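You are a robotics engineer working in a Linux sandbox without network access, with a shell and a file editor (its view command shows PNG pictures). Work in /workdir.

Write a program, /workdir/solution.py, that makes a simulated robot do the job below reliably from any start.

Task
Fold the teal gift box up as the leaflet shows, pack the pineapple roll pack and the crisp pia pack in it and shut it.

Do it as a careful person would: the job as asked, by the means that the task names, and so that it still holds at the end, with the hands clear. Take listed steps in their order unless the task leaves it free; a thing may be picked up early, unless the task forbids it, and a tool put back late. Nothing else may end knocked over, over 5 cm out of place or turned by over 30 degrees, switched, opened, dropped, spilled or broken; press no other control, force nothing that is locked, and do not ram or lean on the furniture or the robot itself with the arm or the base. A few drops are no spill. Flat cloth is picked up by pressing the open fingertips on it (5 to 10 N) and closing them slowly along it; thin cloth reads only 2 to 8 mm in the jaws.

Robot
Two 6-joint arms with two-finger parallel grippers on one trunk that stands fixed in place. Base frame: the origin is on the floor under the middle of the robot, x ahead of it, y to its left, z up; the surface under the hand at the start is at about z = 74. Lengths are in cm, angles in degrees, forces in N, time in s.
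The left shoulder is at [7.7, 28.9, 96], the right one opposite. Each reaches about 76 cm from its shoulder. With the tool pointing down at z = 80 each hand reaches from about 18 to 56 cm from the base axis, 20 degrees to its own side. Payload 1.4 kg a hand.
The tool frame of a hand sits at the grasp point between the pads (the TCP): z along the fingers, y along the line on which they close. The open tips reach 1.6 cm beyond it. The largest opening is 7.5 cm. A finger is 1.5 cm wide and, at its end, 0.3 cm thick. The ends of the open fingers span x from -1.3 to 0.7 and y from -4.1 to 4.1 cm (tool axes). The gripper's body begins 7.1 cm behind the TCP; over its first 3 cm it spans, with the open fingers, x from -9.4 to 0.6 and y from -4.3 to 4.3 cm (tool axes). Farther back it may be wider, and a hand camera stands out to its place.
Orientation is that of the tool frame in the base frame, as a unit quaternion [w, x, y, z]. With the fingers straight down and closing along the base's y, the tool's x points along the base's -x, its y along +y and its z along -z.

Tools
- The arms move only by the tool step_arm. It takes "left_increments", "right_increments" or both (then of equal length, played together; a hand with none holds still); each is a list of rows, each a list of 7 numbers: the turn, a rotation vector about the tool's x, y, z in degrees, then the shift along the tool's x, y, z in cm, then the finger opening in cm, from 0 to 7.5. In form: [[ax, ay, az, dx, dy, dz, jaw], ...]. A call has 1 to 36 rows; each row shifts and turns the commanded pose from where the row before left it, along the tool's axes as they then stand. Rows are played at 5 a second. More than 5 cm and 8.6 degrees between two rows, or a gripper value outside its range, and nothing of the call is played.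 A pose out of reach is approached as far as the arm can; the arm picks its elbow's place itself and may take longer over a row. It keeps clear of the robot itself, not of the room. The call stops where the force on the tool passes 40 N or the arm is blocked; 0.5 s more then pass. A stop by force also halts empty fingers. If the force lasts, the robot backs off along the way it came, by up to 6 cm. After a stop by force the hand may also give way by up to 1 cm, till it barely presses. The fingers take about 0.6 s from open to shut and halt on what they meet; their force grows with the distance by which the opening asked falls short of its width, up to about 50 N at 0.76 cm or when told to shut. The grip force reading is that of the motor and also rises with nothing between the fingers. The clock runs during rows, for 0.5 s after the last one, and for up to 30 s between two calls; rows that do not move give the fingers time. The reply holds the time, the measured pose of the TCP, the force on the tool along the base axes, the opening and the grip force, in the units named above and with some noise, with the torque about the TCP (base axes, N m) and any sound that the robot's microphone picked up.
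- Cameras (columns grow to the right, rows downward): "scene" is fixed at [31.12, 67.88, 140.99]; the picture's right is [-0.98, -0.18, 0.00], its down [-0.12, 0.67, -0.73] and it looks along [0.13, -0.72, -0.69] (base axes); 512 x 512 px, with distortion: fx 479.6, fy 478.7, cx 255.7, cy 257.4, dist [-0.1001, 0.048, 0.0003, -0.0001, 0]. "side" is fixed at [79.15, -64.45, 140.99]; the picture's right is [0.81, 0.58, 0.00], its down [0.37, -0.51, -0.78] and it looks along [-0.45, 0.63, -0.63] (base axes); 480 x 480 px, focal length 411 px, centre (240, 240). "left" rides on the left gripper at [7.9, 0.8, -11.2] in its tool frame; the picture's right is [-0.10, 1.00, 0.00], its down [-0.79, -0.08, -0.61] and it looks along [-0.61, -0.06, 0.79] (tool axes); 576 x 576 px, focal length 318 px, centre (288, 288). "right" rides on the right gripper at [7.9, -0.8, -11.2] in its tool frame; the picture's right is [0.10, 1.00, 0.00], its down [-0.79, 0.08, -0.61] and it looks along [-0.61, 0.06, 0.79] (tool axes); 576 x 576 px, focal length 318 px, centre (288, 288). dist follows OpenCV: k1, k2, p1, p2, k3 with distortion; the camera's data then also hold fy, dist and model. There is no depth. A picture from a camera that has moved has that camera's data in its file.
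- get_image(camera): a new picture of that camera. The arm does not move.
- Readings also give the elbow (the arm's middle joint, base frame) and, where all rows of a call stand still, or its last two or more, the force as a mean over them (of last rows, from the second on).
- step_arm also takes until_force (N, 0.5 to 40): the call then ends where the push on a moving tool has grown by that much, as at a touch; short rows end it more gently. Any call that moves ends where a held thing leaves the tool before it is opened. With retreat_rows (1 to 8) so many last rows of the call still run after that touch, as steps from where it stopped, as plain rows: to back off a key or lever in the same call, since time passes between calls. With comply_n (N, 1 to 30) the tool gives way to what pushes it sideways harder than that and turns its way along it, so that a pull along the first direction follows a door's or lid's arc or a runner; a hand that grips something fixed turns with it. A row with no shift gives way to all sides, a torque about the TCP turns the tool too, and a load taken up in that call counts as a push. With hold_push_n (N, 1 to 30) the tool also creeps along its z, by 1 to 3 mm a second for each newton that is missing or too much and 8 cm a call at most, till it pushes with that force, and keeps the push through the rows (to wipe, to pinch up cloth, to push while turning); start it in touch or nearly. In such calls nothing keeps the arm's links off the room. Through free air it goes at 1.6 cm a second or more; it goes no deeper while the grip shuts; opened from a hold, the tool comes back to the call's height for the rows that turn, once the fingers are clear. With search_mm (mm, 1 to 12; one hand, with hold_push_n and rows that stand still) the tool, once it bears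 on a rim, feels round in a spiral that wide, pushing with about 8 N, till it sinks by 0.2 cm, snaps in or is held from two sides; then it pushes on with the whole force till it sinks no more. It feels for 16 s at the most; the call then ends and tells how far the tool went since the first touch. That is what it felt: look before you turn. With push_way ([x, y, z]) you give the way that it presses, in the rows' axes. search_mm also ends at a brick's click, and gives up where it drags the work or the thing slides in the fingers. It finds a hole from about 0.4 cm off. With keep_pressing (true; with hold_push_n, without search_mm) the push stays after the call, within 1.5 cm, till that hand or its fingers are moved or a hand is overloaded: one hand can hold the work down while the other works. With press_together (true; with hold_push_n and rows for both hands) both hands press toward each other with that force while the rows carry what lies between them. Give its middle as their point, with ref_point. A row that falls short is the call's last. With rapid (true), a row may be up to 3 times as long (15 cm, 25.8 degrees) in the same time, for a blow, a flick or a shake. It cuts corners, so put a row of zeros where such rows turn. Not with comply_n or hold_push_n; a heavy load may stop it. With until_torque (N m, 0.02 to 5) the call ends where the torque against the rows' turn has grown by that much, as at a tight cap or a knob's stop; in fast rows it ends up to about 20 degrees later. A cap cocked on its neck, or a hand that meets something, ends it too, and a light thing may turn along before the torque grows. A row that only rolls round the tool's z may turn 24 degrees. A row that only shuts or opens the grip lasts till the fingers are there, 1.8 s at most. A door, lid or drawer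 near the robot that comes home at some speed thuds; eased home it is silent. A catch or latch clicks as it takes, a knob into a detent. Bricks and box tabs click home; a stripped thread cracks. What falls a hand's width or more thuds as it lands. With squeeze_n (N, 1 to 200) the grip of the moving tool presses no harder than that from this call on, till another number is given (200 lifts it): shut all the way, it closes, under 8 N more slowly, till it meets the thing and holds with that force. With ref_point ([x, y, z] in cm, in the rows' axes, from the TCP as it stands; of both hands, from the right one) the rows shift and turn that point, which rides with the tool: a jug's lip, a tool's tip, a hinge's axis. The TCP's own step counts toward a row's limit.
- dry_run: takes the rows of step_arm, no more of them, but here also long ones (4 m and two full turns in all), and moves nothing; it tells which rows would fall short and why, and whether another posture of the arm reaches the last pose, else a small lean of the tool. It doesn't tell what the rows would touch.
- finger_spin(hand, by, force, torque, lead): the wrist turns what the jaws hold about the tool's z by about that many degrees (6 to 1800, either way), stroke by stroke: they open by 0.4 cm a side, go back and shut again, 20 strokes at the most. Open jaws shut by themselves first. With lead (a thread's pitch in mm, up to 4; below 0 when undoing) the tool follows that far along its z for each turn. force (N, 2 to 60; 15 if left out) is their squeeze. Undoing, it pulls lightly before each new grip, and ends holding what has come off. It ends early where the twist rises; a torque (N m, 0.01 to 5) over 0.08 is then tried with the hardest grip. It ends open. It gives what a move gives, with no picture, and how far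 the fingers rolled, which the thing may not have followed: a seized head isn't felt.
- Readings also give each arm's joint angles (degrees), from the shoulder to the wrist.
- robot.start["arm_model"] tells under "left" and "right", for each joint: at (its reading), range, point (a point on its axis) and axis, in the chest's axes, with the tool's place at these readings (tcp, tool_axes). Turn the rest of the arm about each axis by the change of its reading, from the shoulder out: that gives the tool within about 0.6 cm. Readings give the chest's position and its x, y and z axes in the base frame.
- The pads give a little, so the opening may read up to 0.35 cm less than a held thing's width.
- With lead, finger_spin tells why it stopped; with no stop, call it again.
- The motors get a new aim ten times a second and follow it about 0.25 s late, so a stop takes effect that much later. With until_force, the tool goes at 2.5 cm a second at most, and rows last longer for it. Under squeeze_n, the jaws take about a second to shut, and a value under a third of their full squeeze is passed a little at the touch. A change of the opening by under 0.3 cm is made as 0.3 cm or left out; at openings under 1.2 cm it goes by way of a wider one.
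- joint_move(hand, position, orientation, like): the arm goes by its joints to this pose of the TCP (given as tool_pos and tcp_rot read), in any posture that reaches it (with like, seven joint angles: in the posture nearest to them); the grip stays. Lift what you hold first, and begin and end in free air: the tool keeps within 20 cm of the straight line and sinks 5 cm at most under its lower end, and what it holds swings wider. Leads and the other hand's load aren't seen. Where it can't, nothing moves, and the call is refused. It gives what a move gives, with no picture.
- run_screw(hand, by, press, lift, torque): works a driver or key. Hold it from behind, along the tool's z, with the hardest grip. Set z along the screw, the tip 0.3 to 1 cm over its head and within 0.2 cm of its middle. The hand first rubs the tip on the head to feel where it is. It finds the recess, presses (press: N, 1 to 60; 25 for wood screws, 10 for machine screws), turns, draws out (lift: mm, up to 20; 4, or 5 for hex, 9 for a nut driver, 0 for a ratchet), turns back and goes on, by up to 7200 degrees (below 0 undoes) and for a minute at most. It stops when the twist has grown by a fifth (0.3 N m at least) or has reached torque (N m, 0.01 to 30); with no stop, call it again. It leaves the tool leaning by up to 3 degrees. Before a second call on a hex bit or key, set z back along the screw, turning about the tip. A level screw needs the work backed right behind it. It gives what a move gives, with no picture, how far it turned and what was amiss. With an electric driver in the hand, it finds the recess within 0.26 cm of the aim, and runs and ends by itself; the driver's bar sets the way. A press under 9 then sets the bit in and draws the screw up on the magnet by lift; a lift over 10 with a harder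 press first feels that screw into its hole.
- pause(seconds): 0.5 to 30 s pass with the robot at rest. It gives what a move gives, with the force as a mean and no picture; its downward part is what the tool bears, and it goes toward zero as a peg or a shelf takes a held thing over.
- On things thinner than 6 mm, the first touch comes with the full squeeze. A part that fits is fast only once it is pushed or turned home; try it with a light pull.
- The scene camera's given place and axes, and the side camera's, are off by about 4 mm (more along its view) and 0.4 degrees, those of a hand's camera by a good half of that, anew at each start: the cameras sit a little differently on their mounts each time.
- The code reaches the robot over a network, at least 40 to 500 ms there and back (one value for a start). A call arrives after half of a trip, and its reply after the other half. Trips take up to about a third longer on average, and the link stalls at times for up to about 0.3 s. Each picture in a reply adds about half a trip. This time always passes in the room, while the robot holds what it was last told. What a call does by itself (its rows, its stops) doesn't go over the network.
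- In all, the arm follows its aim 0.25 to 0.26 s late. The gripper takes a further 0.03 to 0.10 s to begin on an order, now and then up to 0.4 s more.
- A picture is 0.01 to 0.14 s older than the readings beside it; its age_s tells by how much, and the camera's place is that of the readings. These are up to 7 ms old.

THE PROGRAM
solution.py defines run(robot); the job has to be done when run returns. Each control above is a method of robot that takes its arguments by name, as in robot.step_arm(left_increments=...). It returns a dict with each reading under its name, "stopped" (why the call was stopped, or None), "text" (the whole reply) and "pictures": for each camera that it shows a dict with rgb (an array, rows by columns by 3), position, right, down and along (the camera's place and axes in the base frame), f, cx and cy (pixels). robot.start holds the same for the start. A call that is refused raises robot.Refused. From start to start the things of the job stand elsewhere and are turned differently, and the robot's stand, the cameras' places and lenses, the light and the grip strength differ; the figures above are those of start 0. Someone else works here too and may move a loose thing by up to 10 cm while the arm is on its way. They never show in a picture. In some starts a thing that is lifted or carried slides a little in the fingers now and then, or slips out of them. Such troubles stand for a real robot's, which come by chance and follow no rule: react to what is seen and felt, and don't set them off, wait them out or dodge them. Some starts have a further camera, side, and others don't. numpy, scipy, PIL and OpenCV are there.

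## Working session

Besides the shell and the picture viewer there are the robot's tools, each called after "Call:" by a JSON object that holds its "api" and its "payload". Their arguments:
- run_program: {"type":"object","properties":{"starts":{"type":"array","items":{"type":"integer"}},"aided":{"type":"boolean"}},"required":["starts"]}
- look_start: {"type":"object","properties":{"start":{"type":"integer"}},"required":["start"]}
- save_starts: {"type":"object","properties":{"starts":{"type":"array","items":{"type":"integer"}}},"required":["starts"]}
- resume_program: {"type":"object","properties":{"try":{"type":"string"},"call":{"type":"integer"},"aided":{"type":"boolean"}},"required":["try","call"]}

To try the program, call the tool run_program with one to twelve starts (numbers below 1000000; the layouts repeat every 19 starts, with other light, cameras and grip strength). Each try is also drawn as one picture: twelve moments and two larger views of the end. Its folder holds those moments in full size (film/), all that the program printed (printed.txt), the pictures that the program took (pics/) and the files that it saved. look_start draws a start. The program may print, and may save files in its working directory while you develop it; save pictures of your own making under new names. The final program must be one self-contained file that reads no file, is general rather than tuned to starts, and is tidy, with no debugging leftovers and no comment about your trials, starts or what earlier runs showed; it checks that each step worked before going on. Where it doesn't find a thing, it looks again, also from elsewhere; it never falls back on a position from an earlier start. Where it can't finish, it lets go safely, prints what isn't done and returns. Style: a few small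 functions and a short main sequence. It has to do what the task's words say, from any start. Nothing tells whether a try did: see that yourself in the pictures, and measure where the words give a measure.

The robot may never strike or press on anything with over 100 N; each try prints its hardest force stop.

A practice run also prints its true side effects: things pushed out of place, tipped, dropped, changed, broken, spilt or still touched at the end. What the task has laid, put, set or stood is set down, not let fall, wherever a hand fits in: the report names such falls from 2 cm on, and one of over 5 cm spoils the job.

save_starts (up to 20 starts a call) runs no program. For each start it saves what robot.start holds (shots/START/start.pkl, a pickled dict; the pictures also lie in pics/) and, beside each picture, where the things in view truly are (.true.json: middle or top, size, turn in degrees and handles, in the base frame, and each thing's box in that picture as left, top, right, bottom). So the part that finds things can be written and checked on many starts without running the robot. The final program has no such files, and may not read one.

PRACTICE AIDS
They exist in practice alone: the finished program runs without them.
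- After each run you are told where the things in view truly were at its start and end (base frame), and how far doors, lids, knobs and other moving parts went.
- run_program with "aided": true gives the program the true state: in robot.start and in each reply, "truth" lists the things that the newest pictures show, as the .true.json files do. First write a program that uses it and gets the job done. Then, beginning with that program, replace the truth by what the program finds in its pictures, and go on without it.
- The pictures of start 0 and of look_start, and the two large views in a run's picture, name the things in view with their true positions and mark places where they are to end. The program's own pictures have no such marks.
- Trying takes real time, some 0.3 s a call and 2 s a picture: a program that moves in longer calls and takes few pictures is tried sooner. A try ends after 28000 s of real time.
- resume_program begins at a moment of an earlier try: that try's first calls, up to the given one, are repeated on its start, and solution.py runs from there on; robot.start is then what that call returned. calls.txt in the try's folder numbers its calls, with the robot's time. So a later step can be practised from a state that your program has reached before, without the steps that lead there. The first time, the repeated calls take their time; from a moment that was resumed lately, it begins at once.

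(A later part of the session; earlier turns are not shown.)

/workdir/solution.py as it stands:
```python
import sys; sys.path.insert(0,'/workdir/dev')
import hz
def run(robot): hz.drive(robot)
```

```bash
cd /workdir; cat dev/hz.py; cat dev/lg; cat dev/ll; cat dev/fk.py
```

```text
"""dev harness: logs every call and look, saves states for resuming"""
import sys,glob,pickle,os,traceback,time; sys.path.insert(0,'/workdir/dev')
import job
from job import *
np.set_printoptions(precision=2,suppress=True,linewidth=220)
SHORT={'front':'F','back':'B','left front ear':'LFe','right front ear':'RFe','left back ear':'LBe','right back ear':'RBe','left outer':'LO','left top':'LT','left inner':'LI','right outer':'RO','right top':'RT','right inner':'RI','lid':'lid','left wing':'LW','right wing':'RW','tuck':'tk'}
def short(n):
    n=n[14:].replace('wall top','top').replace(' wall','').replace('lid wing','wing').replace(' flap',''); return SHORT.get(n)
def caller():
    S=[f for f in traceback.extract_stack() if f.filename.endswith(('job.py','solution.py')) and f.name not in('run','insist','<lambda>','<dictcomp>','<genexpr>')]
    return '>'.join(f.name for f in S[-2:])+(f':{S[-1].lineno}' if S else '')
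class Spy:
    def __init__(s,robot): s._r=robot; s.start=robot.start; s.Refused=robot.Refused; s.n=0; s.box=None; s.ang={}; s.tb=None; s.packs={}; s.out=open('log.txt','a'); s.clock=0; s.take(robot.start)
    def take(s,r):
        for t in r.get('truth') or []:
            n=t['name']
            if n=='teal gift box': s.tb=np.array([*t['centre'][:2],(t['yaw']+270)%360-180,t['tilt']]); s.fresh=True
            elif 'pack' in n: s.packs[n[:5]]=np.array([*t['centre'],t['yaw'],t['tilt']])
            elif short(n): s.ang[short(n)]=t['now']
    def log(s,*a): print(*a,file=s.out,flush=True)
    def __getattr__(s,n):
        f=getattr(s._r,n)
        def g(**k):
            s.n+=1
            try: r=f(**k)
            except s.Refused as e: s.log(f'! #{s.n} REFUSED {caller()} {str(e)[:300]}'); s.n-=1; raise
            s.take(r); s.clock=r.get('clock',s.clock)
            if n=='step_arm':
                o=[]
                for side,H in s.box.hands.items():
                    H.read(r)
                    if side+'_increments' in k: pickle.dump((s.n,side,caller(),H.aim,H.joints,H.drag,H.trim,H.push,np.array(k[side+'_increments'])),open('kin.pkl','ab'))
                    if side+'_increments' in k: o.append(f"{side[0].upper()} at {apply(np.linalg.inv(s.box.pose),H.tip()).round(1)} err {(H.tip()-apply(H.goal,TIP)).round(1)} w {H.width:.2f}/{H.squeeze:.0f} F {np.round(r[side+'_contact_force'])} gap {gap(H.sent,H.reading)[0]:.1f}")
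                s.log(f'  {s.n} {s.clock} {caller()}',*o,*[l for l in r['text'].split('\n') if l.startswith('heard')])
                if r['stopped'] or 'short' in r['text']: s.log(f'! #{s.n} {caller()}',r['stopped'],[l[:300] for l in r['text'].split('\n') if 'short' in l])
                if DEEP and any(d in caller() for d in DEEP): s.peek()
            return r
        return g
    def peek(s):
        s.ang={}; s.get_image(camera='side' if 'side' in s.box.cameras else 'scene'); s.log('      true',s.tb,' '.join(f'{k}={s.ang[k]:.0f}' for k in SHORT.values() if abs(s.ang.get(k,0))>1.5))
DEEP=()
def dump(box):
    keep=box.robot,box.views; box.views=[]
    for o in (box,*box.hands.values()): o.robot=None
    b=pickle.dumps(box); box.views=keep[1]
    for o in (box,*box.hands.values()): o.robot=keep[0]
    return b
_look=Box.look
def look(box,*a,**k):
    s=box.robot; s.ang={}; s.fresh=False; pickle.dump((dump(box),a,{n:(list(v) if n=='cameras' else v) for n,v in k.items()}),open(f'pre{s.n+1}.pkl','wb')); n=s.n+1; _look(box,*a,**k)
    ev=np.hstack([v.covered(box.rims(box.state)) for v in box.views]); F=box.folds; o=[]
    for name,sh in SHORT.items():
        t=s.ang.get(sh)
        if abs(F[name])>3.5 or abs(t or 0)>3.5: o.append(f"{sh}={F[name]:.0f}"+('?' if box.spread(name)>5 else '')+('' if t is None else f'/{t:.0f}' if abs(t-F[name])>2.5 else '.'))
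    s.log(f"#{n} {caller()} {box.state[:3].round(1)} d{(box.state[:3]-s.tb[:3]).round(1) if s.fresh else ''}"+(f' tilt {s.tb[3]}' if s.fresh and s.tb[3]>1 else '')+f" q{ev.sum()/(abs(ev).sum()+1e-9):.2f}",*o)
Box.look=look
def wrap(name):
    f=getattr(job,name)
    def g(views,colour,*a,**k):
        p=f(views,colour,*a,**k); s=SPY[0]
        s.log(f'#{s.n} {caller()} {name} {colour}',None if p is None else np.r_[p[:3,3],np.degrees(np.arctan2(p[1,0],p[0,0]))].round(1),'true',s.packs.get('pinea' if colour=='yellow' else 'crisp')); return p
    setattr(job,name,g)
wrap('find_pack'); wrap('fit_pack'); SPY=[None]
def drive(robot,steps=None,parent=None,first=None,deep=()):
    """parent: run number; resumes at the step named first"""
    global DEEP; DEEP=deep
    s=SPY[0]=Spy(robot); steps=steps or [f for f,_ in job.STEPS]; start=os.getcwd().split('_')[-1]
    if parent:
        s.n,b=pickle.load(open(glob.glob(f'/workdir/runs/{parent}_{start}/at_{first}.pkl')[0],'rb')); box=pickle.loads(b)
        for o in (box,*box.hands.values()): o.robot=s
        steps=steps[[f.__name__ for f in steps].index(first):]
    else: box=Box(s,[Hand(s,h) for h in('left','right')])
    s.box=box
    for f in steps:
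        pickle.dump((s.n,dump(box)),open(f'at_{f.__name__}.pkl','wb')); s.log(f'== {f.__name__} after call {s.n} t={s.clock}')
        try: f(box,*box.hands.values())
        except Trouble as e: print('STOP in',f.__name__,str(e)[:200]); s.log('== STOP',e); return
    pickle.dump((s.n,dump(box)),open('at_end.pkl','wb')); s.log(f'== end after call {s.n} t={s.clock}')
#!/bin/bash
# dev/lg RUN [from-step]: looks and stops of all starts of a run
for d in /workdir/runs/$1_start*; do echo "--- ${d##*_}"; sed -n "/^== ${2:-survey}/,\$p" $d/log.txt | grep -E '^[#!=]' | grep -vE "${3:-survey:}" | sed -E 's/ after call / @/; s/\[ +/[/g; s/ +/ /g; s/^(#[0-9]+) [a-z_<>]*>/\1 /' | cut -c1-190; done
#!/bin/bash
# dev/ll RUN START FROM TO: calls
awk -v a=$3 -v b=$4 '{n=$1; if($1=="!") n=$2; sub(/^#/,"",n); if(n ~ /^[0-9]+$/) c=n+0; if(c>=a&&c<=b) print}' /workdir/runs/$1_start$2/log.txt | sed -E 's/\[ +/[/g; s/ +\]/]/g; s/ +/ /g; s/ [a-z_<]*>/ /; s/\.( |\])/\1/g; s/-0( |\])/0\1/g; s/^ ([0-9]+) [0-9.]+ /\1 /' | cut -c1-210
"""dev/py dev/fk.py [layouts]: runs job.STEPS on a kinematic stand-in with random arm errors"""
import sys,pickle,glob,json,traceback
from geo import between
import job,sight
from job import *
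np.set_printoptions(precision=1,suppress=True,linewidth=220)
def caller(): return next((f'{f.name}:{f.lineno}' for f in traceback.extract_stack()[::-1] if f.filename.endswith('job.py') and not f.name.startswith('<')),'')
class Fake:
    Refused=RuntimeError
    def __init__(s,n,seed):
        s.start=pickle.load(open(f'/workdir/shots/{n}/start.pkl','rb')); s.T={t['name']:t for f in glob.glob(f'/workdir/shots/{n}/pics/*.true.json') for t in json.load(open(f))['things']}
        s.H={k:Hand(s,k) for k in('left','right')}; s.cmd={k:H.sent for k,H in s.H.items()}; s.q={k:H.joints for k,H in s.H.items()}; s.w={}; s.clock=0; rng=np.random.default_rng(seed); s.held=None; s.squeeze=200
        s.packs={c:place(*s.T[m]['centre'][:2],s.T[m]['yaw']) for c,m in PACKS.items()}
        for H in s.H.values():
            e=np.r_[np.clip(rng.normal(size=6),-2,2)*[.7,.2,.4,3.2,1.6,2],0,0,0]; H.error=e; e[6:]=H.reading[:3,3]-H.true_pose()[:3,3]+rng.normal(size=3)*.3; H.rebase()
    def warn(s,k,v): s.w.setdefault(caller()+' '+k,round(float(v),1))
    def pause(s,seconds): s.clock+=seconds
    def step_arm(s,**kw):
        r={'stopped':None,'text':'heard: click, click'}; s.squeeze=kw.get('squeeze_n',s.squeeze); N=0
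        for k,H in s.H.items():
            rows=kw.get(k+'_increments',[]); N=max(N,len(rows))
            for i,row in enumerate(rows):
                assert 0<=row[6]<=7.5
                s.cmd[k]=s.cmd[k]@frame(turn(row[:3],1),row[3:6]); s.q[k],m=H.invert(s.cmd[k],s.q[k]); cam=apply(s.cmd[k],(7.9,0,-11.2)); j5=H.chain(s.q[k])[2][3]
                if m>1: s.warn(k[0]+' MISS J%d'%(np.minimum(s.q[k]-H.low,H.high-s.q[k]).argmin()+1),m)
                if cam[0]<19 and cam[2]<88 and abs(cam[1])<30: s.warn(k[0]+' CAM',cam[0])
                if j5[0]<19.5 and j5[1]*H.sign<33: s.warn(k[0]+' WRIST',j5[0])
            if rows and H.true_pose(H.aim)[2,3]<90 and apply(H.true_pose(H.aim),(8.7,0,-12.2))[2]<75.5: s.warn(k[0]+' camlow',apply(H.true_pose(H.aim),(8.7,0,-12.2))[2]-74)
            T=H.chain(H.aim)[0]; x,y,z,w=Rotation.from_matrix(T[:3,:3]).as_quat(); width=H.jaw
            if H.jaw<5.2:
                near=[c for c,p in s.packs.items() if s.held==(k,c) or np.linalg.norm(p[:3,3]-H.true_pose(H.aim)[:3,3])<3.5]; width=max(.2,H.jaw) if s.squeeze>9 else 6
                if near and H.jaw>3: s.held=k,near[0]; width=5; s.packs[near[0]]=place(*apply(H.true_pose(H.aim),TIP)[:2]+(1.4,0),0)
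            elif s.held and s.held[0]==k: s.held=None
            r.update({k+'_tool_pos':T[:3,3],k+'_tcp_rot':[w,x,y,z],k+'_joint angles':np.insert(H.aim,2,0),k+'_width':width,k+'_gripper_force':3})
        L,R=s.H.values()
        if gap(L.goal,R.goal)[0]<22:
            d=between(L.goal,L.jaw,R.goal,R.jaw)
            if d<2: s.warn('hands',d)
        s.clock+=.2*N+.8; return r
def look(box,expected=None,**k):
    box.robot.clock+=2
    for n,v in (expected or {}).items(): box.doubt(n,1,26 if n=='front' and v<26 else v)
Hand.level=lambda *a:None; Box.look=look; Box.photograph=lambda *a:None; Box.fits=lambda b:True; Box.search=lambda *a:None; Box.calibrate_hands=lambda *a,**k:None
def insist(box,task,done,action,*hands,tries=4):
    for _ in range(2):
        if done(): return
        action(box,*hands)
    if not done(): print('  not done:',task)
job.insist=insist
def one(n,seed):
    F=Fake(n,seed); box=Box(F,F.H.values()); t=F.T['teal gift box']; job.find_pack=lambda v,c,*a,**k:F.packs[c]; job.fit_pack=lambda v,c,p,*a,**k:p; job.finger_mount=lambda v,m:m
    def search(*a): box.state[:3]=*t['centre'][:2],t['yaw']+90
    box.search=search; box.view=lambda *a:type('V',(),{'camera':''})
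    for f,_ in job.STEPS:
        try: f(box,*F.H.values())
        except Trouble as e: print('  STOP',[f'{t.name}:{t.lineno}' for t in traceback.extract_tb(e.__traceback__) if t.filename.endswith('job.py')][-1],e); break
    print(n,f't={F.clock:.0f}','dq4',[round(float(H.error[3])) for H in F.H.values()],F.w,flush=True)
if __name__=='__main__':
    from multiprocessing import Pool
    Pool(2).starmap(one,[(n%19,n) for n in (map(int,sys.argv[1:]) if len(sys.argv)>1 else range(19))])
```

Call:
{"api": "run_program", "payload": {"starts": [7,14,15], "aided": true}}

```text
start 7: the program ran to its end; ended at 137 s after 135 calls; force stops 0; side effects: gift pia broken; picture: runs/093_start7/film.png
truly, at the start (base frame, cm): teal gift box middle [48.2, 6.4, 74.1], turned -158.0 degrees; pineapple roll pack middle [41.9, 35.2, 74.9], turned -12.0 degrees; teal gift box inside top [48.4, 6.0, 74.3], turned -158.0 degrees; crisp pia pack middle [41.4, -30.2, 74.9], turned 67.0 degrees; teal gift box right front ear middle [35.1, 10.5, 74.1], turned to -0.0 degrees (shut 90.0, open 0.0); teal gift box front wall middle [44.8, 14.7, 74.1], turned to 0.0 degrees (shut 90.0, open 0.0); teal gift box right inner wall middle [31.5, -0.5, 74.1], turned to 0.0 degrees (shut 90.0, open 0.0); teal gift box right wall top middle [34.5, 0.8, 74.1], turned to 0.0 degrees (shut 90.0, open 0.0); teal gift box right outer wall middle [37.7, 2.1, 74.1], turned to -0.0 degrees (shut 90.0, open 0.0); teal gift box right back ear middle [41.8, -5.8, 74.1], turned to 0.0 degrees (shut 90.0, open 0.0); teal gift box left front ear middle [54.7, 18.6, 74.1], turned to -0.0 degrees (shut 90.0, open 0.0); teal gift box right lid wing middle [46.2, -13.7, 74.1], turned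 to 0.0 degrees (shut 90.0, open 0.0); teal gift box left outer wall middle [58.8, 10.7, 74.1], turned to -0.0 degrees (shut 90.0, open 0.0); teal gift box back wall middle [51.6, -1.9, 74.1], turned to -0.0 degrees (shut 90.0, open 0.0); teal gift box left wall top middle [61.9, 12.0, 74.1], turned to 0.0 degrees (shut 90.0, open 0.0); teal gift box lid middle [55.0, -10.0, 74.1], turned to -0.0 degrees (shut 90.0, open 0.0)
truly, at the end (base frame, cm): teal gift box middle [48.2, 6.4, 74.1], turned -158.0 degrees; pineapple roll pack middle [41.9, 35.2, 74.9], turned -12.0 degrees; teal gift box inside top [48.4, 6.0, 74.3], turned -158.0 degrees; crisp pia pack middle [41.3, -30.0, 74.9], turned 66.0 degrees; teal gift box front wall middle [44.8, 14.7, 74.1], turned to 0.0 degrees (shut 90.0, open 0.0); teal gift box right front ear middle [35.1, 10.5, 74.1], turned to -0.0 degrees (shut 90.0, open 0.0); teal gift box right lid wing middle [46.2, -13.7, 74.1], turned to 0.0 degrees (shut 90.0, open 0.0); teal gift box left front ear middle [54.7, 18.6, 74.1], turned to -0.0 degrees (shut 90.0, open 0.0); teal gift box tuck flap middle [58.1, -17.8, 74.1], turned to -0.0 degrees (shut 90.0, open 0.0); teal gift box right back ear middle [41.8, -5.8, 74.1], turned to 0.0 degrees (shut 90.0, open 0.0)
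truly, parts that move: teal gift box right front ear turns from 90 (shut) to 0 (open) degrees: -0 at the start, -0 to -0 on the way, -0 at the end; teal gift box front wall turns from 90 (shut) to 0 (open) degrees: 0 at the start, 0 to 0 on the way, 0 at the end; teal gift box right inner wall turns from 90 (shut) to 0 (open) degrees: 0 at the start, 0 to 0 on the way, 0 at the end; teal gift box right wall top turns from 90 (shut) to 0 (open) degrees: 0 at the start, 0 to 0 on the way, 0 at the end; teal gift box right outer wall turns from 90 (shut) to 0 (open) degrees: -0 at the start, -0 to -0 on the way, -0 at the end; teal gift box right back ear turns from 90 (shut) to 0 (open) degrees: 0 at the start, 0 to 0 on the way, 0 at the end; teal gift box left front ear turns from 90 (shut) to 0 (open) degrees: -0 at the start, -0 to -0 on the way, -0 at the end; teal gift box right lid wing turns from 90 (shut) to 0 (open) degrees: 0 at the start, 0 to 0 on the way, 0 at the end
Trouble while trying to lay the crisp pia pack aside: the crisp pia pack is not to be seen
STOP in park_packs the crisp pia pack is not to be seen

start 14: the program ran to its end; ended at 219 s after 185 calls; force stops 0; side effects: none; picture: runs/093_start14/film.png
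truly, at the start (base frame, cm): teal gift box middle [43.9, 5.6, 74.1], turned -108.0 degrees; pineapple roll pack middle [61.5, 30.3, 74.9], turned -22.0 degrees; teal gift box inside top [44.3, 5.5, 74.3], turned -108.0 degrees; crisp pia pack middle [43.2, -22.9, 74.9], turned 22.0 degrees; teal gift box right front ear middle [32.2, -1.7, 74.1], turned to -0.0 degrees (shut 90.0, open 0.0); teal gift box right inner wall middle [38.2, -11.6, 74.1], turned to 0.0 degrees (shut 90.0, open 0.0); teal gift box right wall top middle [39.3, -8.4, 74.1], turned to 0.0 degrees (shut 90.0, open 0.0); teal gift box right outer wall middle [40.3, -5.2, 74.1], turned to -0.0 degrees (shut 90.0, open 0.0); teal gift box front wall middle [35.4, 8.4, 74.1], turned to 0.0 degrees (shut 90.0, open 0.0); teal gift box right back ear middle [49.0, -7.2, 74.1], turned to 0.0 degrees (shut 90.0, open 0.0); teal gift box back wall middle [52.4, 2.8, 74.1], turned to -0.0 degrees (shut 90.0, open 0.0); teal gift box left front ear middle [38.8, 18.5, 74.1], turned to -0.0 degrees (shut 90.0, open 0.0); teal gift box right lid wing middle [57.9, -8.9, 74.1], turned to 0.0 degrees (shut 90.0, open 0.0); teal gift box left outer wall middle [47.5, 16.5, 74.1], turned to -0.0 degrees (shut 90.0, open 0.0); teal gift box left inner wall middle [49.5, 22.9, 74.1], turned to 0.0 degrees (shut 90.0, open 0.0); teal gift box lid middle [60.8, 0.1, 74.1], turned to -0.0 degrees (shut 90.0, open 0.0)
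truly, at the end (base frame, cm): teal gift box middle [40.8, 1.3, 74.2], turned -96.0 degrees; pineapple roll pack middle [37.9, 39.3, 74.9], turned 0.0 degrees; teal gift box inside top [41.2, 1.3, 74.3], turned -96.0 degrees; crisp pia pack middle [37.7, -39.9, 74.9], turned 0.0 degrees; teal gift box left back ear middle [50.7, 10.9, 74.2], turned to 0.0 degrees (shut 90.0, open 0.0); teal gift box right lid wing middle [57.5, -10.0, 74.2], turned to 0.0 degrees (shut 90.0, open 0.0); teal gift box left lid wing middle [59.5, 8.8, 74.2], turned to 0.0 degrees (shut 90.0, open 0.0); teal gift box right back ear middle [48.4, -10.2, 74.2], turned to 0.0 degrees (shut 90.0, open 0.0); teal gift box back wall middle [49.7, 0.4, 74.2], turned to -0.0 degrees (shut 90.0, open 0.0); teal gift box lid middle [58.4, -0.6, 74.1], turned to 0.0 degrees (shut 90.0, open 0.0); teal gift box left outer wall middle [42.0, 12.7, 74.2], turned to 0.0 degrees (shut 90.0, open 0.0); teal gift box left wall top middle [42.4, 16.0, 74.2], turned to 0.0 degrees (shut 90.0, open 0.0); teal gift box left inner wall middle [42.7, 19.4, 74.2], turned to 0.0 degrees (shut 90.0, open 0.0); teal gift box right outer wall middle [39.5, -10.0, 74.2], turned to 0.0 degrees (shut 90.0, open 0.0); teal gift box right wall top middle [39.2, -13.4, 74.2], turned to 0.0 degrees (shut 90.0, open 0.0); teal gift box tuck flap middle [66.8, -1.5, 74.2], turned to 0.0 degrees (shut 90.0, open 0.0)
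truly, parts that move: teal gift box right front ear turns from 90 (shut) to 0 (open) degrees: -0 at the start, -0 to -0 on the way, -0 at the end; teal gift box right inner wall turns from 90 (shut) to 0 (open) degrees: 0 at the start, 0 to 0 on the way, -0 at the end; teal gift box right wall top turns from 90 (shut) to 0 (open) degrees: 0 at the start, 0 to 0 on the way, 0 at the end; teal gift box right outer wall turns from 90 (shut) to 0 (open) degrees: -0 at the start, -0 to -0 on the way, 0 at the end; teal gift box front wall turns from 90 (shut) to 0 (open) degrees: 0 at the start, 0 to 0 on the way, 0 at the end; teal gift box right back ear turns from 90 (shut) to 0 (open) degrees: 0 at the start, 0 to 0 on the way, 0 at the end; teal gift box back wall turns from 90 (shut) to 0 (open) degrees: -0 at the start, -0 to -0 on the way, -0 at the end; teal gift box left front ear turns from 90 (shut) to 0 (open) degrees: -0 at the start, -0 to -0 on the way, -0 at the end
STOP in set_up could not slide the blank into place

start 15: the program ran to its end; ended at 305 s after 250 calls; force stops 0; side effects: none; picture: runs/093_start15/film.png
truly, at the start (base frame, cm): teal gift box middle [29.5, -0.8, 74.1], turned -122.0 degrees; pineapple roll pack middle [26.5, 34.2, 74.9], turned 0.0 degrees; teal gift box inside top [29.8, -1.0, 74.3], turned -122.0 degrees; crisp pia pack middle [37.0, -29.8, 74.9], turned -163.0 degrees; teal gift box right back ear middle [31.4, -14.5, 74.1], turned to 0.0 degrees (shut 90.0, open 0.0); teal gift box back wall middle [37.1, -5.5, 74.1], turned to -0.0 degrees (shut 90.0, open 0.0); teal gift box right outer wall middle [23.5, -10.5, 74.1], turned to -0.0 degrees (shut 90.0, open 0.0); teal gift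 box right wall top middle [21.7, -13.4, 74.1], turned to 0.0 degrees (shut 90.0, open 0.0); teal gift box right lid wing middle [39.7, -18.2, 74.1], turned to 0.0 degrees (shut 90.0, open 0.0); teal gift box right inner wall middle [19.9, -16.2, 74.1], turned to 0.0 degrees (shut 90.0, open 0.0); teal gift box lid middle [44.6, -10.2, 74.1], turned to -0.0 degrees (shut 90.0, open 0.0); teal gift box right front ear middle [16.4, -5.2, 74.1], turned to -0.0 degrees (shut 90.0, open 0.0); teal gift box left front ear middle [27.6, 12.9, 74.1], turned to -0.0 degrees (shut 90.0, open 0.0); teal gift box front wall middle [21.9, 3.9, 74.1], turned to 0.0 degrees (shut 90.0, open 0.0); teal gift box left back ear middle [42.6, 3.6, 74.1], turned to 0.0 degrees (shut 90.0, open 0.0); teal gift box left outer wall middle [35.5, 8.9, 74.1], turned to -0.0 degrees (shut 90.0, open 0.0)
truly, at the end (base frame, cm): teal gift box middle [30.8, -0.4, 74.1], turned -89.0 degrees; pineapple roll pack middle [37.7, 40.1, 74.9], turned 0.0 degrees; teal gift box inside top [31.2, -0.4, 74.3], turned -89.0 degrees; crisp pia pack middle [38.4, -40.0, 74.9], turned -179.0 degrees; teal gift box left inner wall middle [30.6, 17.4, 76.7], turned to 0.0 degrees (shut 90.0, open 0.0); teal gift box right inner wall middle [31.1, -18.5, 74.2], turned to -0.0 degrees (shut 90.0, open 0.0); teal gift box left wall top middle [30.7, 14.2, 75.9], turned to -1.1 degrees (shut 90.0, open 0.0); teal gift box right lid wing middle [46.3, -9.7, 81.5], turned to 0.0 degrees (shut 90.0, open 0.0); teal gift box right wall top middle [31.0, -15.2, 74.2], turned to -0.0 degrees (shut 90.0, open 0.0); teal gift box left lid wing middle [45.4, 9.0, 82.3], turned to 24.8 degrees (shut 90.0, open 0.0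); teal gift box right back ear middle [39.2, -10.9, 75.9], turned to 0.1 degrees (shut 90.0, open 0.0); teal gift box right outer wall middle [31.0, -11.8, 74.2], turned to 0.0 degrees (shut 90.0, open 0.0); teal gift box left back ear middle [38.9, 10.3, 75.9], turned to 0.1 degrees (shut 90.0, open 0.0); teal gift box left outer wall middle [30.7, 10.9, 75.0], turned to 15.4 degrees (shut 90.0, open 0.0); teal gift box right front ear middle [22.2, -11.1, 74.2], turned to 0.1 degrees (shut 90.0, open 0.0); teal gift box left front ear middle [21.9, 10.1, 74.2], turned to 1.1 degrees (shut 90.0, open 0.0)
truly, parts that move: teal gift box right back ear turns from 90 (shut) to 0 (open) degrees: 0 at the start, 0 to 0.1 on the way, 0.1 at the end; teal gift box back wall turns from 90 (shut) to 0 (open) degrees: -0 at the start, -0 to 92.4 on the way, 37.9 at the end; teal gift box right outer wall turns from 90 (shut) to 0 (open) degrees: -0 at the start, -0 to -0 on the way, 0 at the end; teal gift box right wall top turns from 90 (shut) to 0 (open) degrees: 0 at the start, 0 to 0 on the way, -0 at the end; teal gift box right lid wing turns from 90 (shut) to 0 (open) degrees: 0 at the start, 0 to 0 on the way, 0 at the end; teal gift box right inner wall turns from 90 (shut) to 0 (open) degrees: 0 at the start, 0 to 0 on the way, -0 at the end; teal gift box lid turns from 90 (shut) to 0 (open) degrees: -0 at the start, -1.1 to 1.8 on the way, 0.3 at the end; teal gift box right front ear turns from 90 (shut) to 0 (open) degrees: -0 at the start, -0 to 0.1 on the way, 0.1 at the end
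Trouble while trying to lift the right inner flap: the right hand cannot reach [21.  6. 83.]
Trouble while trying to lift the right inner flap: the right hand cannot reach [18.  9. 83.]
Trouble while trying to lift the right inner flap: the right hand cannot reach [18.  9. 83.]
Trouble while trying to lift the right inner flap: the right hand cannot reach [18.  9. 83.]
Trouble while trying to lift the right inner flap: the right hand cannot reach [21. 11. 83.]
Trouble while trying to lift the right inner flap: the right hand cannot reach [18.  9. 83.]
STOP in lift_flaps could not lift the right inner flap
```

```bash
cd /workdir; tail -75 dev/steps.py
```

```text
    def at(y,z,lean,jaw):
        deep=np.interp(z,(1.5,4.6),(1,0))*(y<9)
        return b.box@hand_at((-2.1+.8*deep,s*y,z),attitude(0,np.interp(y,(14,19.5),(36-5*deep,20)),-s*lean),-s*jaw/2)
    def go(way,**k): H.move(*[at(*w[:4]) for w in way],jaw=[w[3] for w in way],push=[(0,-s*w[4],w[5]) for w in way],**k)
    H.move(at(22.3,7,45,0),at(22.3,.9,45,0),jaw=0,squeeze_n=200); H.settle(.2,2)
    H.move(at(21.3,.55,45,0),at(19.6,.55,45,0),at(19,1.2,45,0),step=.7)
    go([(18.6,3,45,0,.3,.5),(17.8,5.2,45,0,.5,.6),(16.2,7.6,42,3,.7,.5),(13.8,9.3,38,6,.8,.2),(11.3,10.3,36,6,.9,0),(8.6,10.6,35,6.5,1,-.4),(6.3,10.3,33,6.5,1,-.7),(4.5,9.5,32,6.5,.8,-1.1)],step=1); b.see('90 %s'%b.err(H))
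    G.move(UP(-.1)@lid_grip(G,b.box,90),push=-5*EZ,step=.5); G.settle(.3,1); b.see('square %s'%b.err(G))
    go([(3.6,8.2,28,6.5,.5,-1.6),(3.3,6.7,24,6.2,0,-2.2),(3.7,4.6,13,5.2,0,-2),(5,2.6,4,3.8,0,-1.5),(5.7,1.6,0,3,0,-1)],step=.7); H.settle(.3,1); b.see('250 %s'%b.err(H))
    H.heard=''
    for squeeze in (28,38,50):
        H.move(at(7.8,1.5,0,0),jaw=0,squeeze_n=squeeze,rest=5); w=H.width
        H.move(at(7.9,1.4,-14,0),push=-8*EZ,swing=2.5,rest=3); b.see('squeezed %.2f %.2f'%(w,H.width))
        if H.heard.count('click')>1: break
    H.move(at(7.9,1.5,0,0),jaw=2.5,rest=2); H.move(UP(8)@H.goal); b.see('free')
def pack(b,H,name,level,squeeze=4):
    s=H.sign; b.see(cam=H.side); t=next(t for t in b.truth if name in t['name']); h=(t['yaw']-s*10+90)%180-90+s*10
    at=lambda z:frame(turn(EZ,h),(*t['centre'][:2],TABLE))@hand_at((-1.4,0,z),attitude(0,31))
    H.move(at(9),at(3.5),jaw=OPEN,squeeze_n=200); H.settle(.2,2); H.move(at(.45),step=1.5); H.settle(.3,1)
    H.grip(0,squeeze,7); w=H.width; f=b.last[H.side+'_gripper_force']; b.snap(H.side)
    put=lambda x,y,z:b.box@hand_at((x-1.4,s*y,z),attitude(0,31))
    H.move(at(3),at(11),put(-3,16,11),put(-3,0,10),put(.2,0,8),step=2.5); H.settle(.2,2); b.see('above %.2f %.2f %s %s'%(w,H.width,f,H.force))
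    H.move(put(.2,0,level+1.5),step=1.5); H.move(put(.4,0,level+.4),step=.5,push=-EZ); b.see('down %s'%b.err(H))
    H.grip(6.4); H.move(put(.4,0,7),put(-3,0,11),put(-3,16,13)); withdraw(H); b.look('side'); print([(t['centre'],t['yaw'],t['tilt']) for t in b.truth if 'pack' in t['name']])
def tuck_grip(H,box,k=0,lid=1,r=1.5,off=0,slant=50):
    c,s=np.cos(np.radians(slant)),np.sin(np.radians(slant)); out=H.sign*EY; z,x=-c*EX-s*out,c*out-s*EX
    return box@panel_pose('tuck',{'back':89,'lid':lid,'tuck':k})@hand_at((23.4+r,H.sign*4.3,.15+off),np.c_[x,np.cross(z,x),z])
def hold_tuck(b,H):
    at=lambda **k:tuck_grip(H,b.box,**k)
    H.move(frame(origin=(-6,H.sign*13,0))@at(r=2),frame(origin=7*H.sign*b.box[:3,1])@at(r=2),jaw=5,squeeze_n=200,slack=2); H.move(at(),step=1.5); H.settle(.3,1)
    H.grip(0,50); H.move(UP(-.1)@at(),push=-4*EZ); b.see('held %.2f %s'%(H.width,b.err(H)))
def free_tuck(b,H):
    H.move(H.goal,rest=2); H.grip(4); H.move(frame(origin=7*H.sign*b.box[:3,1]+2*EZ)@H.goal,frame(origin=(-6,H.sign*14,2))@H.goal,rest_pose(H),slack=3)
WING_WAY=[(8.6,11.1,90,0),(5.6,11.1,90,0),(3.7,10.6,85,5),(2.6,9.3,75,5),(2.4,7.4,65,5),(2.7,5.6,55,5),(3.3,4.7,50,5),(4.15,4.1,45,5)]
def fold_wing(b,H,dwell=15):
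    s=H.sign; way=WING_WAY
    def at(x,y,heading,lean): return b.box@hand_at((x,s*y,11.8),attitude(-s*heading,57,s*lean))
    H.move(at(3,17,90,0),at(8.6,15.5,90,0),at(*way[0]),jaw=0,squeeze_n=200); H.settle(.3,1)
    E=np.radians([0,10,35,60,90,120,138,155]); P=[crease(10.7,np.degrees(e))/4*np.array([-np.cos(e),-s*np.sin(e),0]) for e in E]
    H.move(*[at(*w) for w in way[:5]],push=P[:5],step=1); H.settle(.3,1); b.see('wing 90 %s'%b.err(H))
    H.move(*[at(*w) for w in way[5:]],push=P[5:],step=1); H.settle(.2,2); b.robot.pause(seconds=dwell); b.see('over %s'%b.err(H))
    H.move(*[at(*w) for w in way[6:3:-1]],at(-.5,8,70,5),at(-1,15,80,0),step=1); b.see('out')
def tuck_point(lid,k,y,r=3.2,off=.4): return apply(panel_pose('tuck',{'back':89.5,'lid':lid,'tuck':k}),(23.4+r,y,.15-off))
def tuck_force(lid,k):
    p=tuck_point(lid,k,0); J=np.degrees(np.array([tuck_point(lid+1,k,0)-p,tuck_point(lid,k+1,0)-p]))
    return np.linalg.pinv(J)@(crease(14.4,max(lid,0))-4*np.sin(np.radians(lid+9)),crease(13.4,k))
def bend_tuck(b,G,H):
    s=H.sign; rot=attitude(-s*72,54,s*17); box=b.box; r=3.3
    at=lambda lid,k,off=.2,jaw=2.7:box@hand_at(tuck_point(lid,k,s*2.4,r,off),rot,s*jaw/2)
    normal=lambda a:box[:3,:3]@turn(EY,-a)@-EX
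    force=lambda lid,k:crease(13.4,k+15)/r*normal(lid+k)
    _=lambda lid,off=.4,y=2.5:box@hand_at(apply(panel_pose('lid',{'back':90,'lid':lid}),(17.5,-s*y,.15-off)),attitude(s*89,56,s*np.interp(lid,(10,60),(16,10))))
    H.move(frame(origin=(-3,s*17,3))@at(0,85),slack=3)
    G.move(*[frame(origin=(-1.2*k/85,0,-.1))@tuck_grip(G,box,k,-2) for k in np.linspace(10,84,8)],push=-3*EZ,slack=2); G.settle(.3,1); b.see('bent %s'%b.err(G)); box=b.box
    H.move(frame(origin=(0,s*7,3))@at(-1,84,.2,4.5),at(-1,84,2.2,4.5),jaw=4.5,squeeze_n=200); H.settle(.2,2)
    H.move(at(-1,86,.2,4.5),step=.7); H.move(at(-1,90,.2,4.5),at(-1,94,.2),jaw=[4.5,2.7],push=force(0,90),step=.5); b.see('touch %s'%b.err(H))
    G.move(G.goal,jaw=1.2,rest=3)
    G.move(UP(.4)@G.goal@frame(origin=(0,0,-5)),frame(origin=-s*8*box[:3,1]+3*EZ)@G.goal@frame(origin=(0,0,-5)),slack=7); b.see('let go %s'%b.err(H)); box=b.box
def close_lid(b,G,H):
    s=H.sign; rot=attitude(-s*76,56,s*19); r=3.5
    at=lambda lid,k,off=.2,jaw=2.7:b.box@hand_at(tuck_point(lid,k,s*.3,r,off),rot,s*jaw/2)
    normal=lambda a:b.box[:3,:3]@turn(EY,-a)@-EX
    force=lambda lid,k:crease(10,k)/r*normal(lid+k)
    back=lambda lid,off=.4,y=.3:b.box@hand_at(apply(panel_pose('lid',{'back':90.5,'lid':lid}),(19,-s*y,.15-off)),attitude(s*89,58,s*np.interp(lid,(10,60),(14,11))))
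    press=lambda lid:(crease(25,lid)+2)/7*normal(lid)
    way=[(0,96),(3,104)]; H.move(*[at(*w) for w in way],push=[force(*w) for w in way],step=.8); H.settle(.2,1)
    G.move(UP(3)@back(7,0,17),back(0,1.8,11),back(0,1.6),jaw=0,slack=6); G.settle(.2,1); b.see('behind %s %s'%(b.err(H),b.err(G)))
    G.move(back(5),step=.5,push=press(5))
    for way in [(9,107),(14,108)],[(20,109),(26,110)],[(32,111),(38,112)],[(43,113),(48,114)],[(52,114),(56,114)],[(60,114),(64,113)]:
        play({H:sum((H.plan(at(*w),push=force(*w),step=9,rest=1) for w in way),[]),G:sum((G.plan(back(w[0]),push=press(w[0]),step=9,rest=1) for w in way),[])})
        G.settle(.3,1); H.settle(.3,1); b.see('%s %s %s'%(way[-1],b.err(H),b.err(G)))
    G.move(back(72),push=press(72),step=.5); G.settle(.3,1); b.see('72 %s'%b.err(G),snap=True)
    H.move(at(64,112,1.2),at(64,112,2.5),UP(7)@at(64,112,2.5),step=.7); b.see('released'); withdraw(H)
    G.move(back(80),back(90),push=[-6*EZ,-9*EZ],step=.5); G.settle(.2,2); b.robot.pause(seconds=10); b.see('pressed %s'%b.err(G),snap=True)
    G.move(back(90,1),back(90,8)); withdraw(G); b.see('end',snap=True); b.robot.pause(seconds=20); b.see('later')
```

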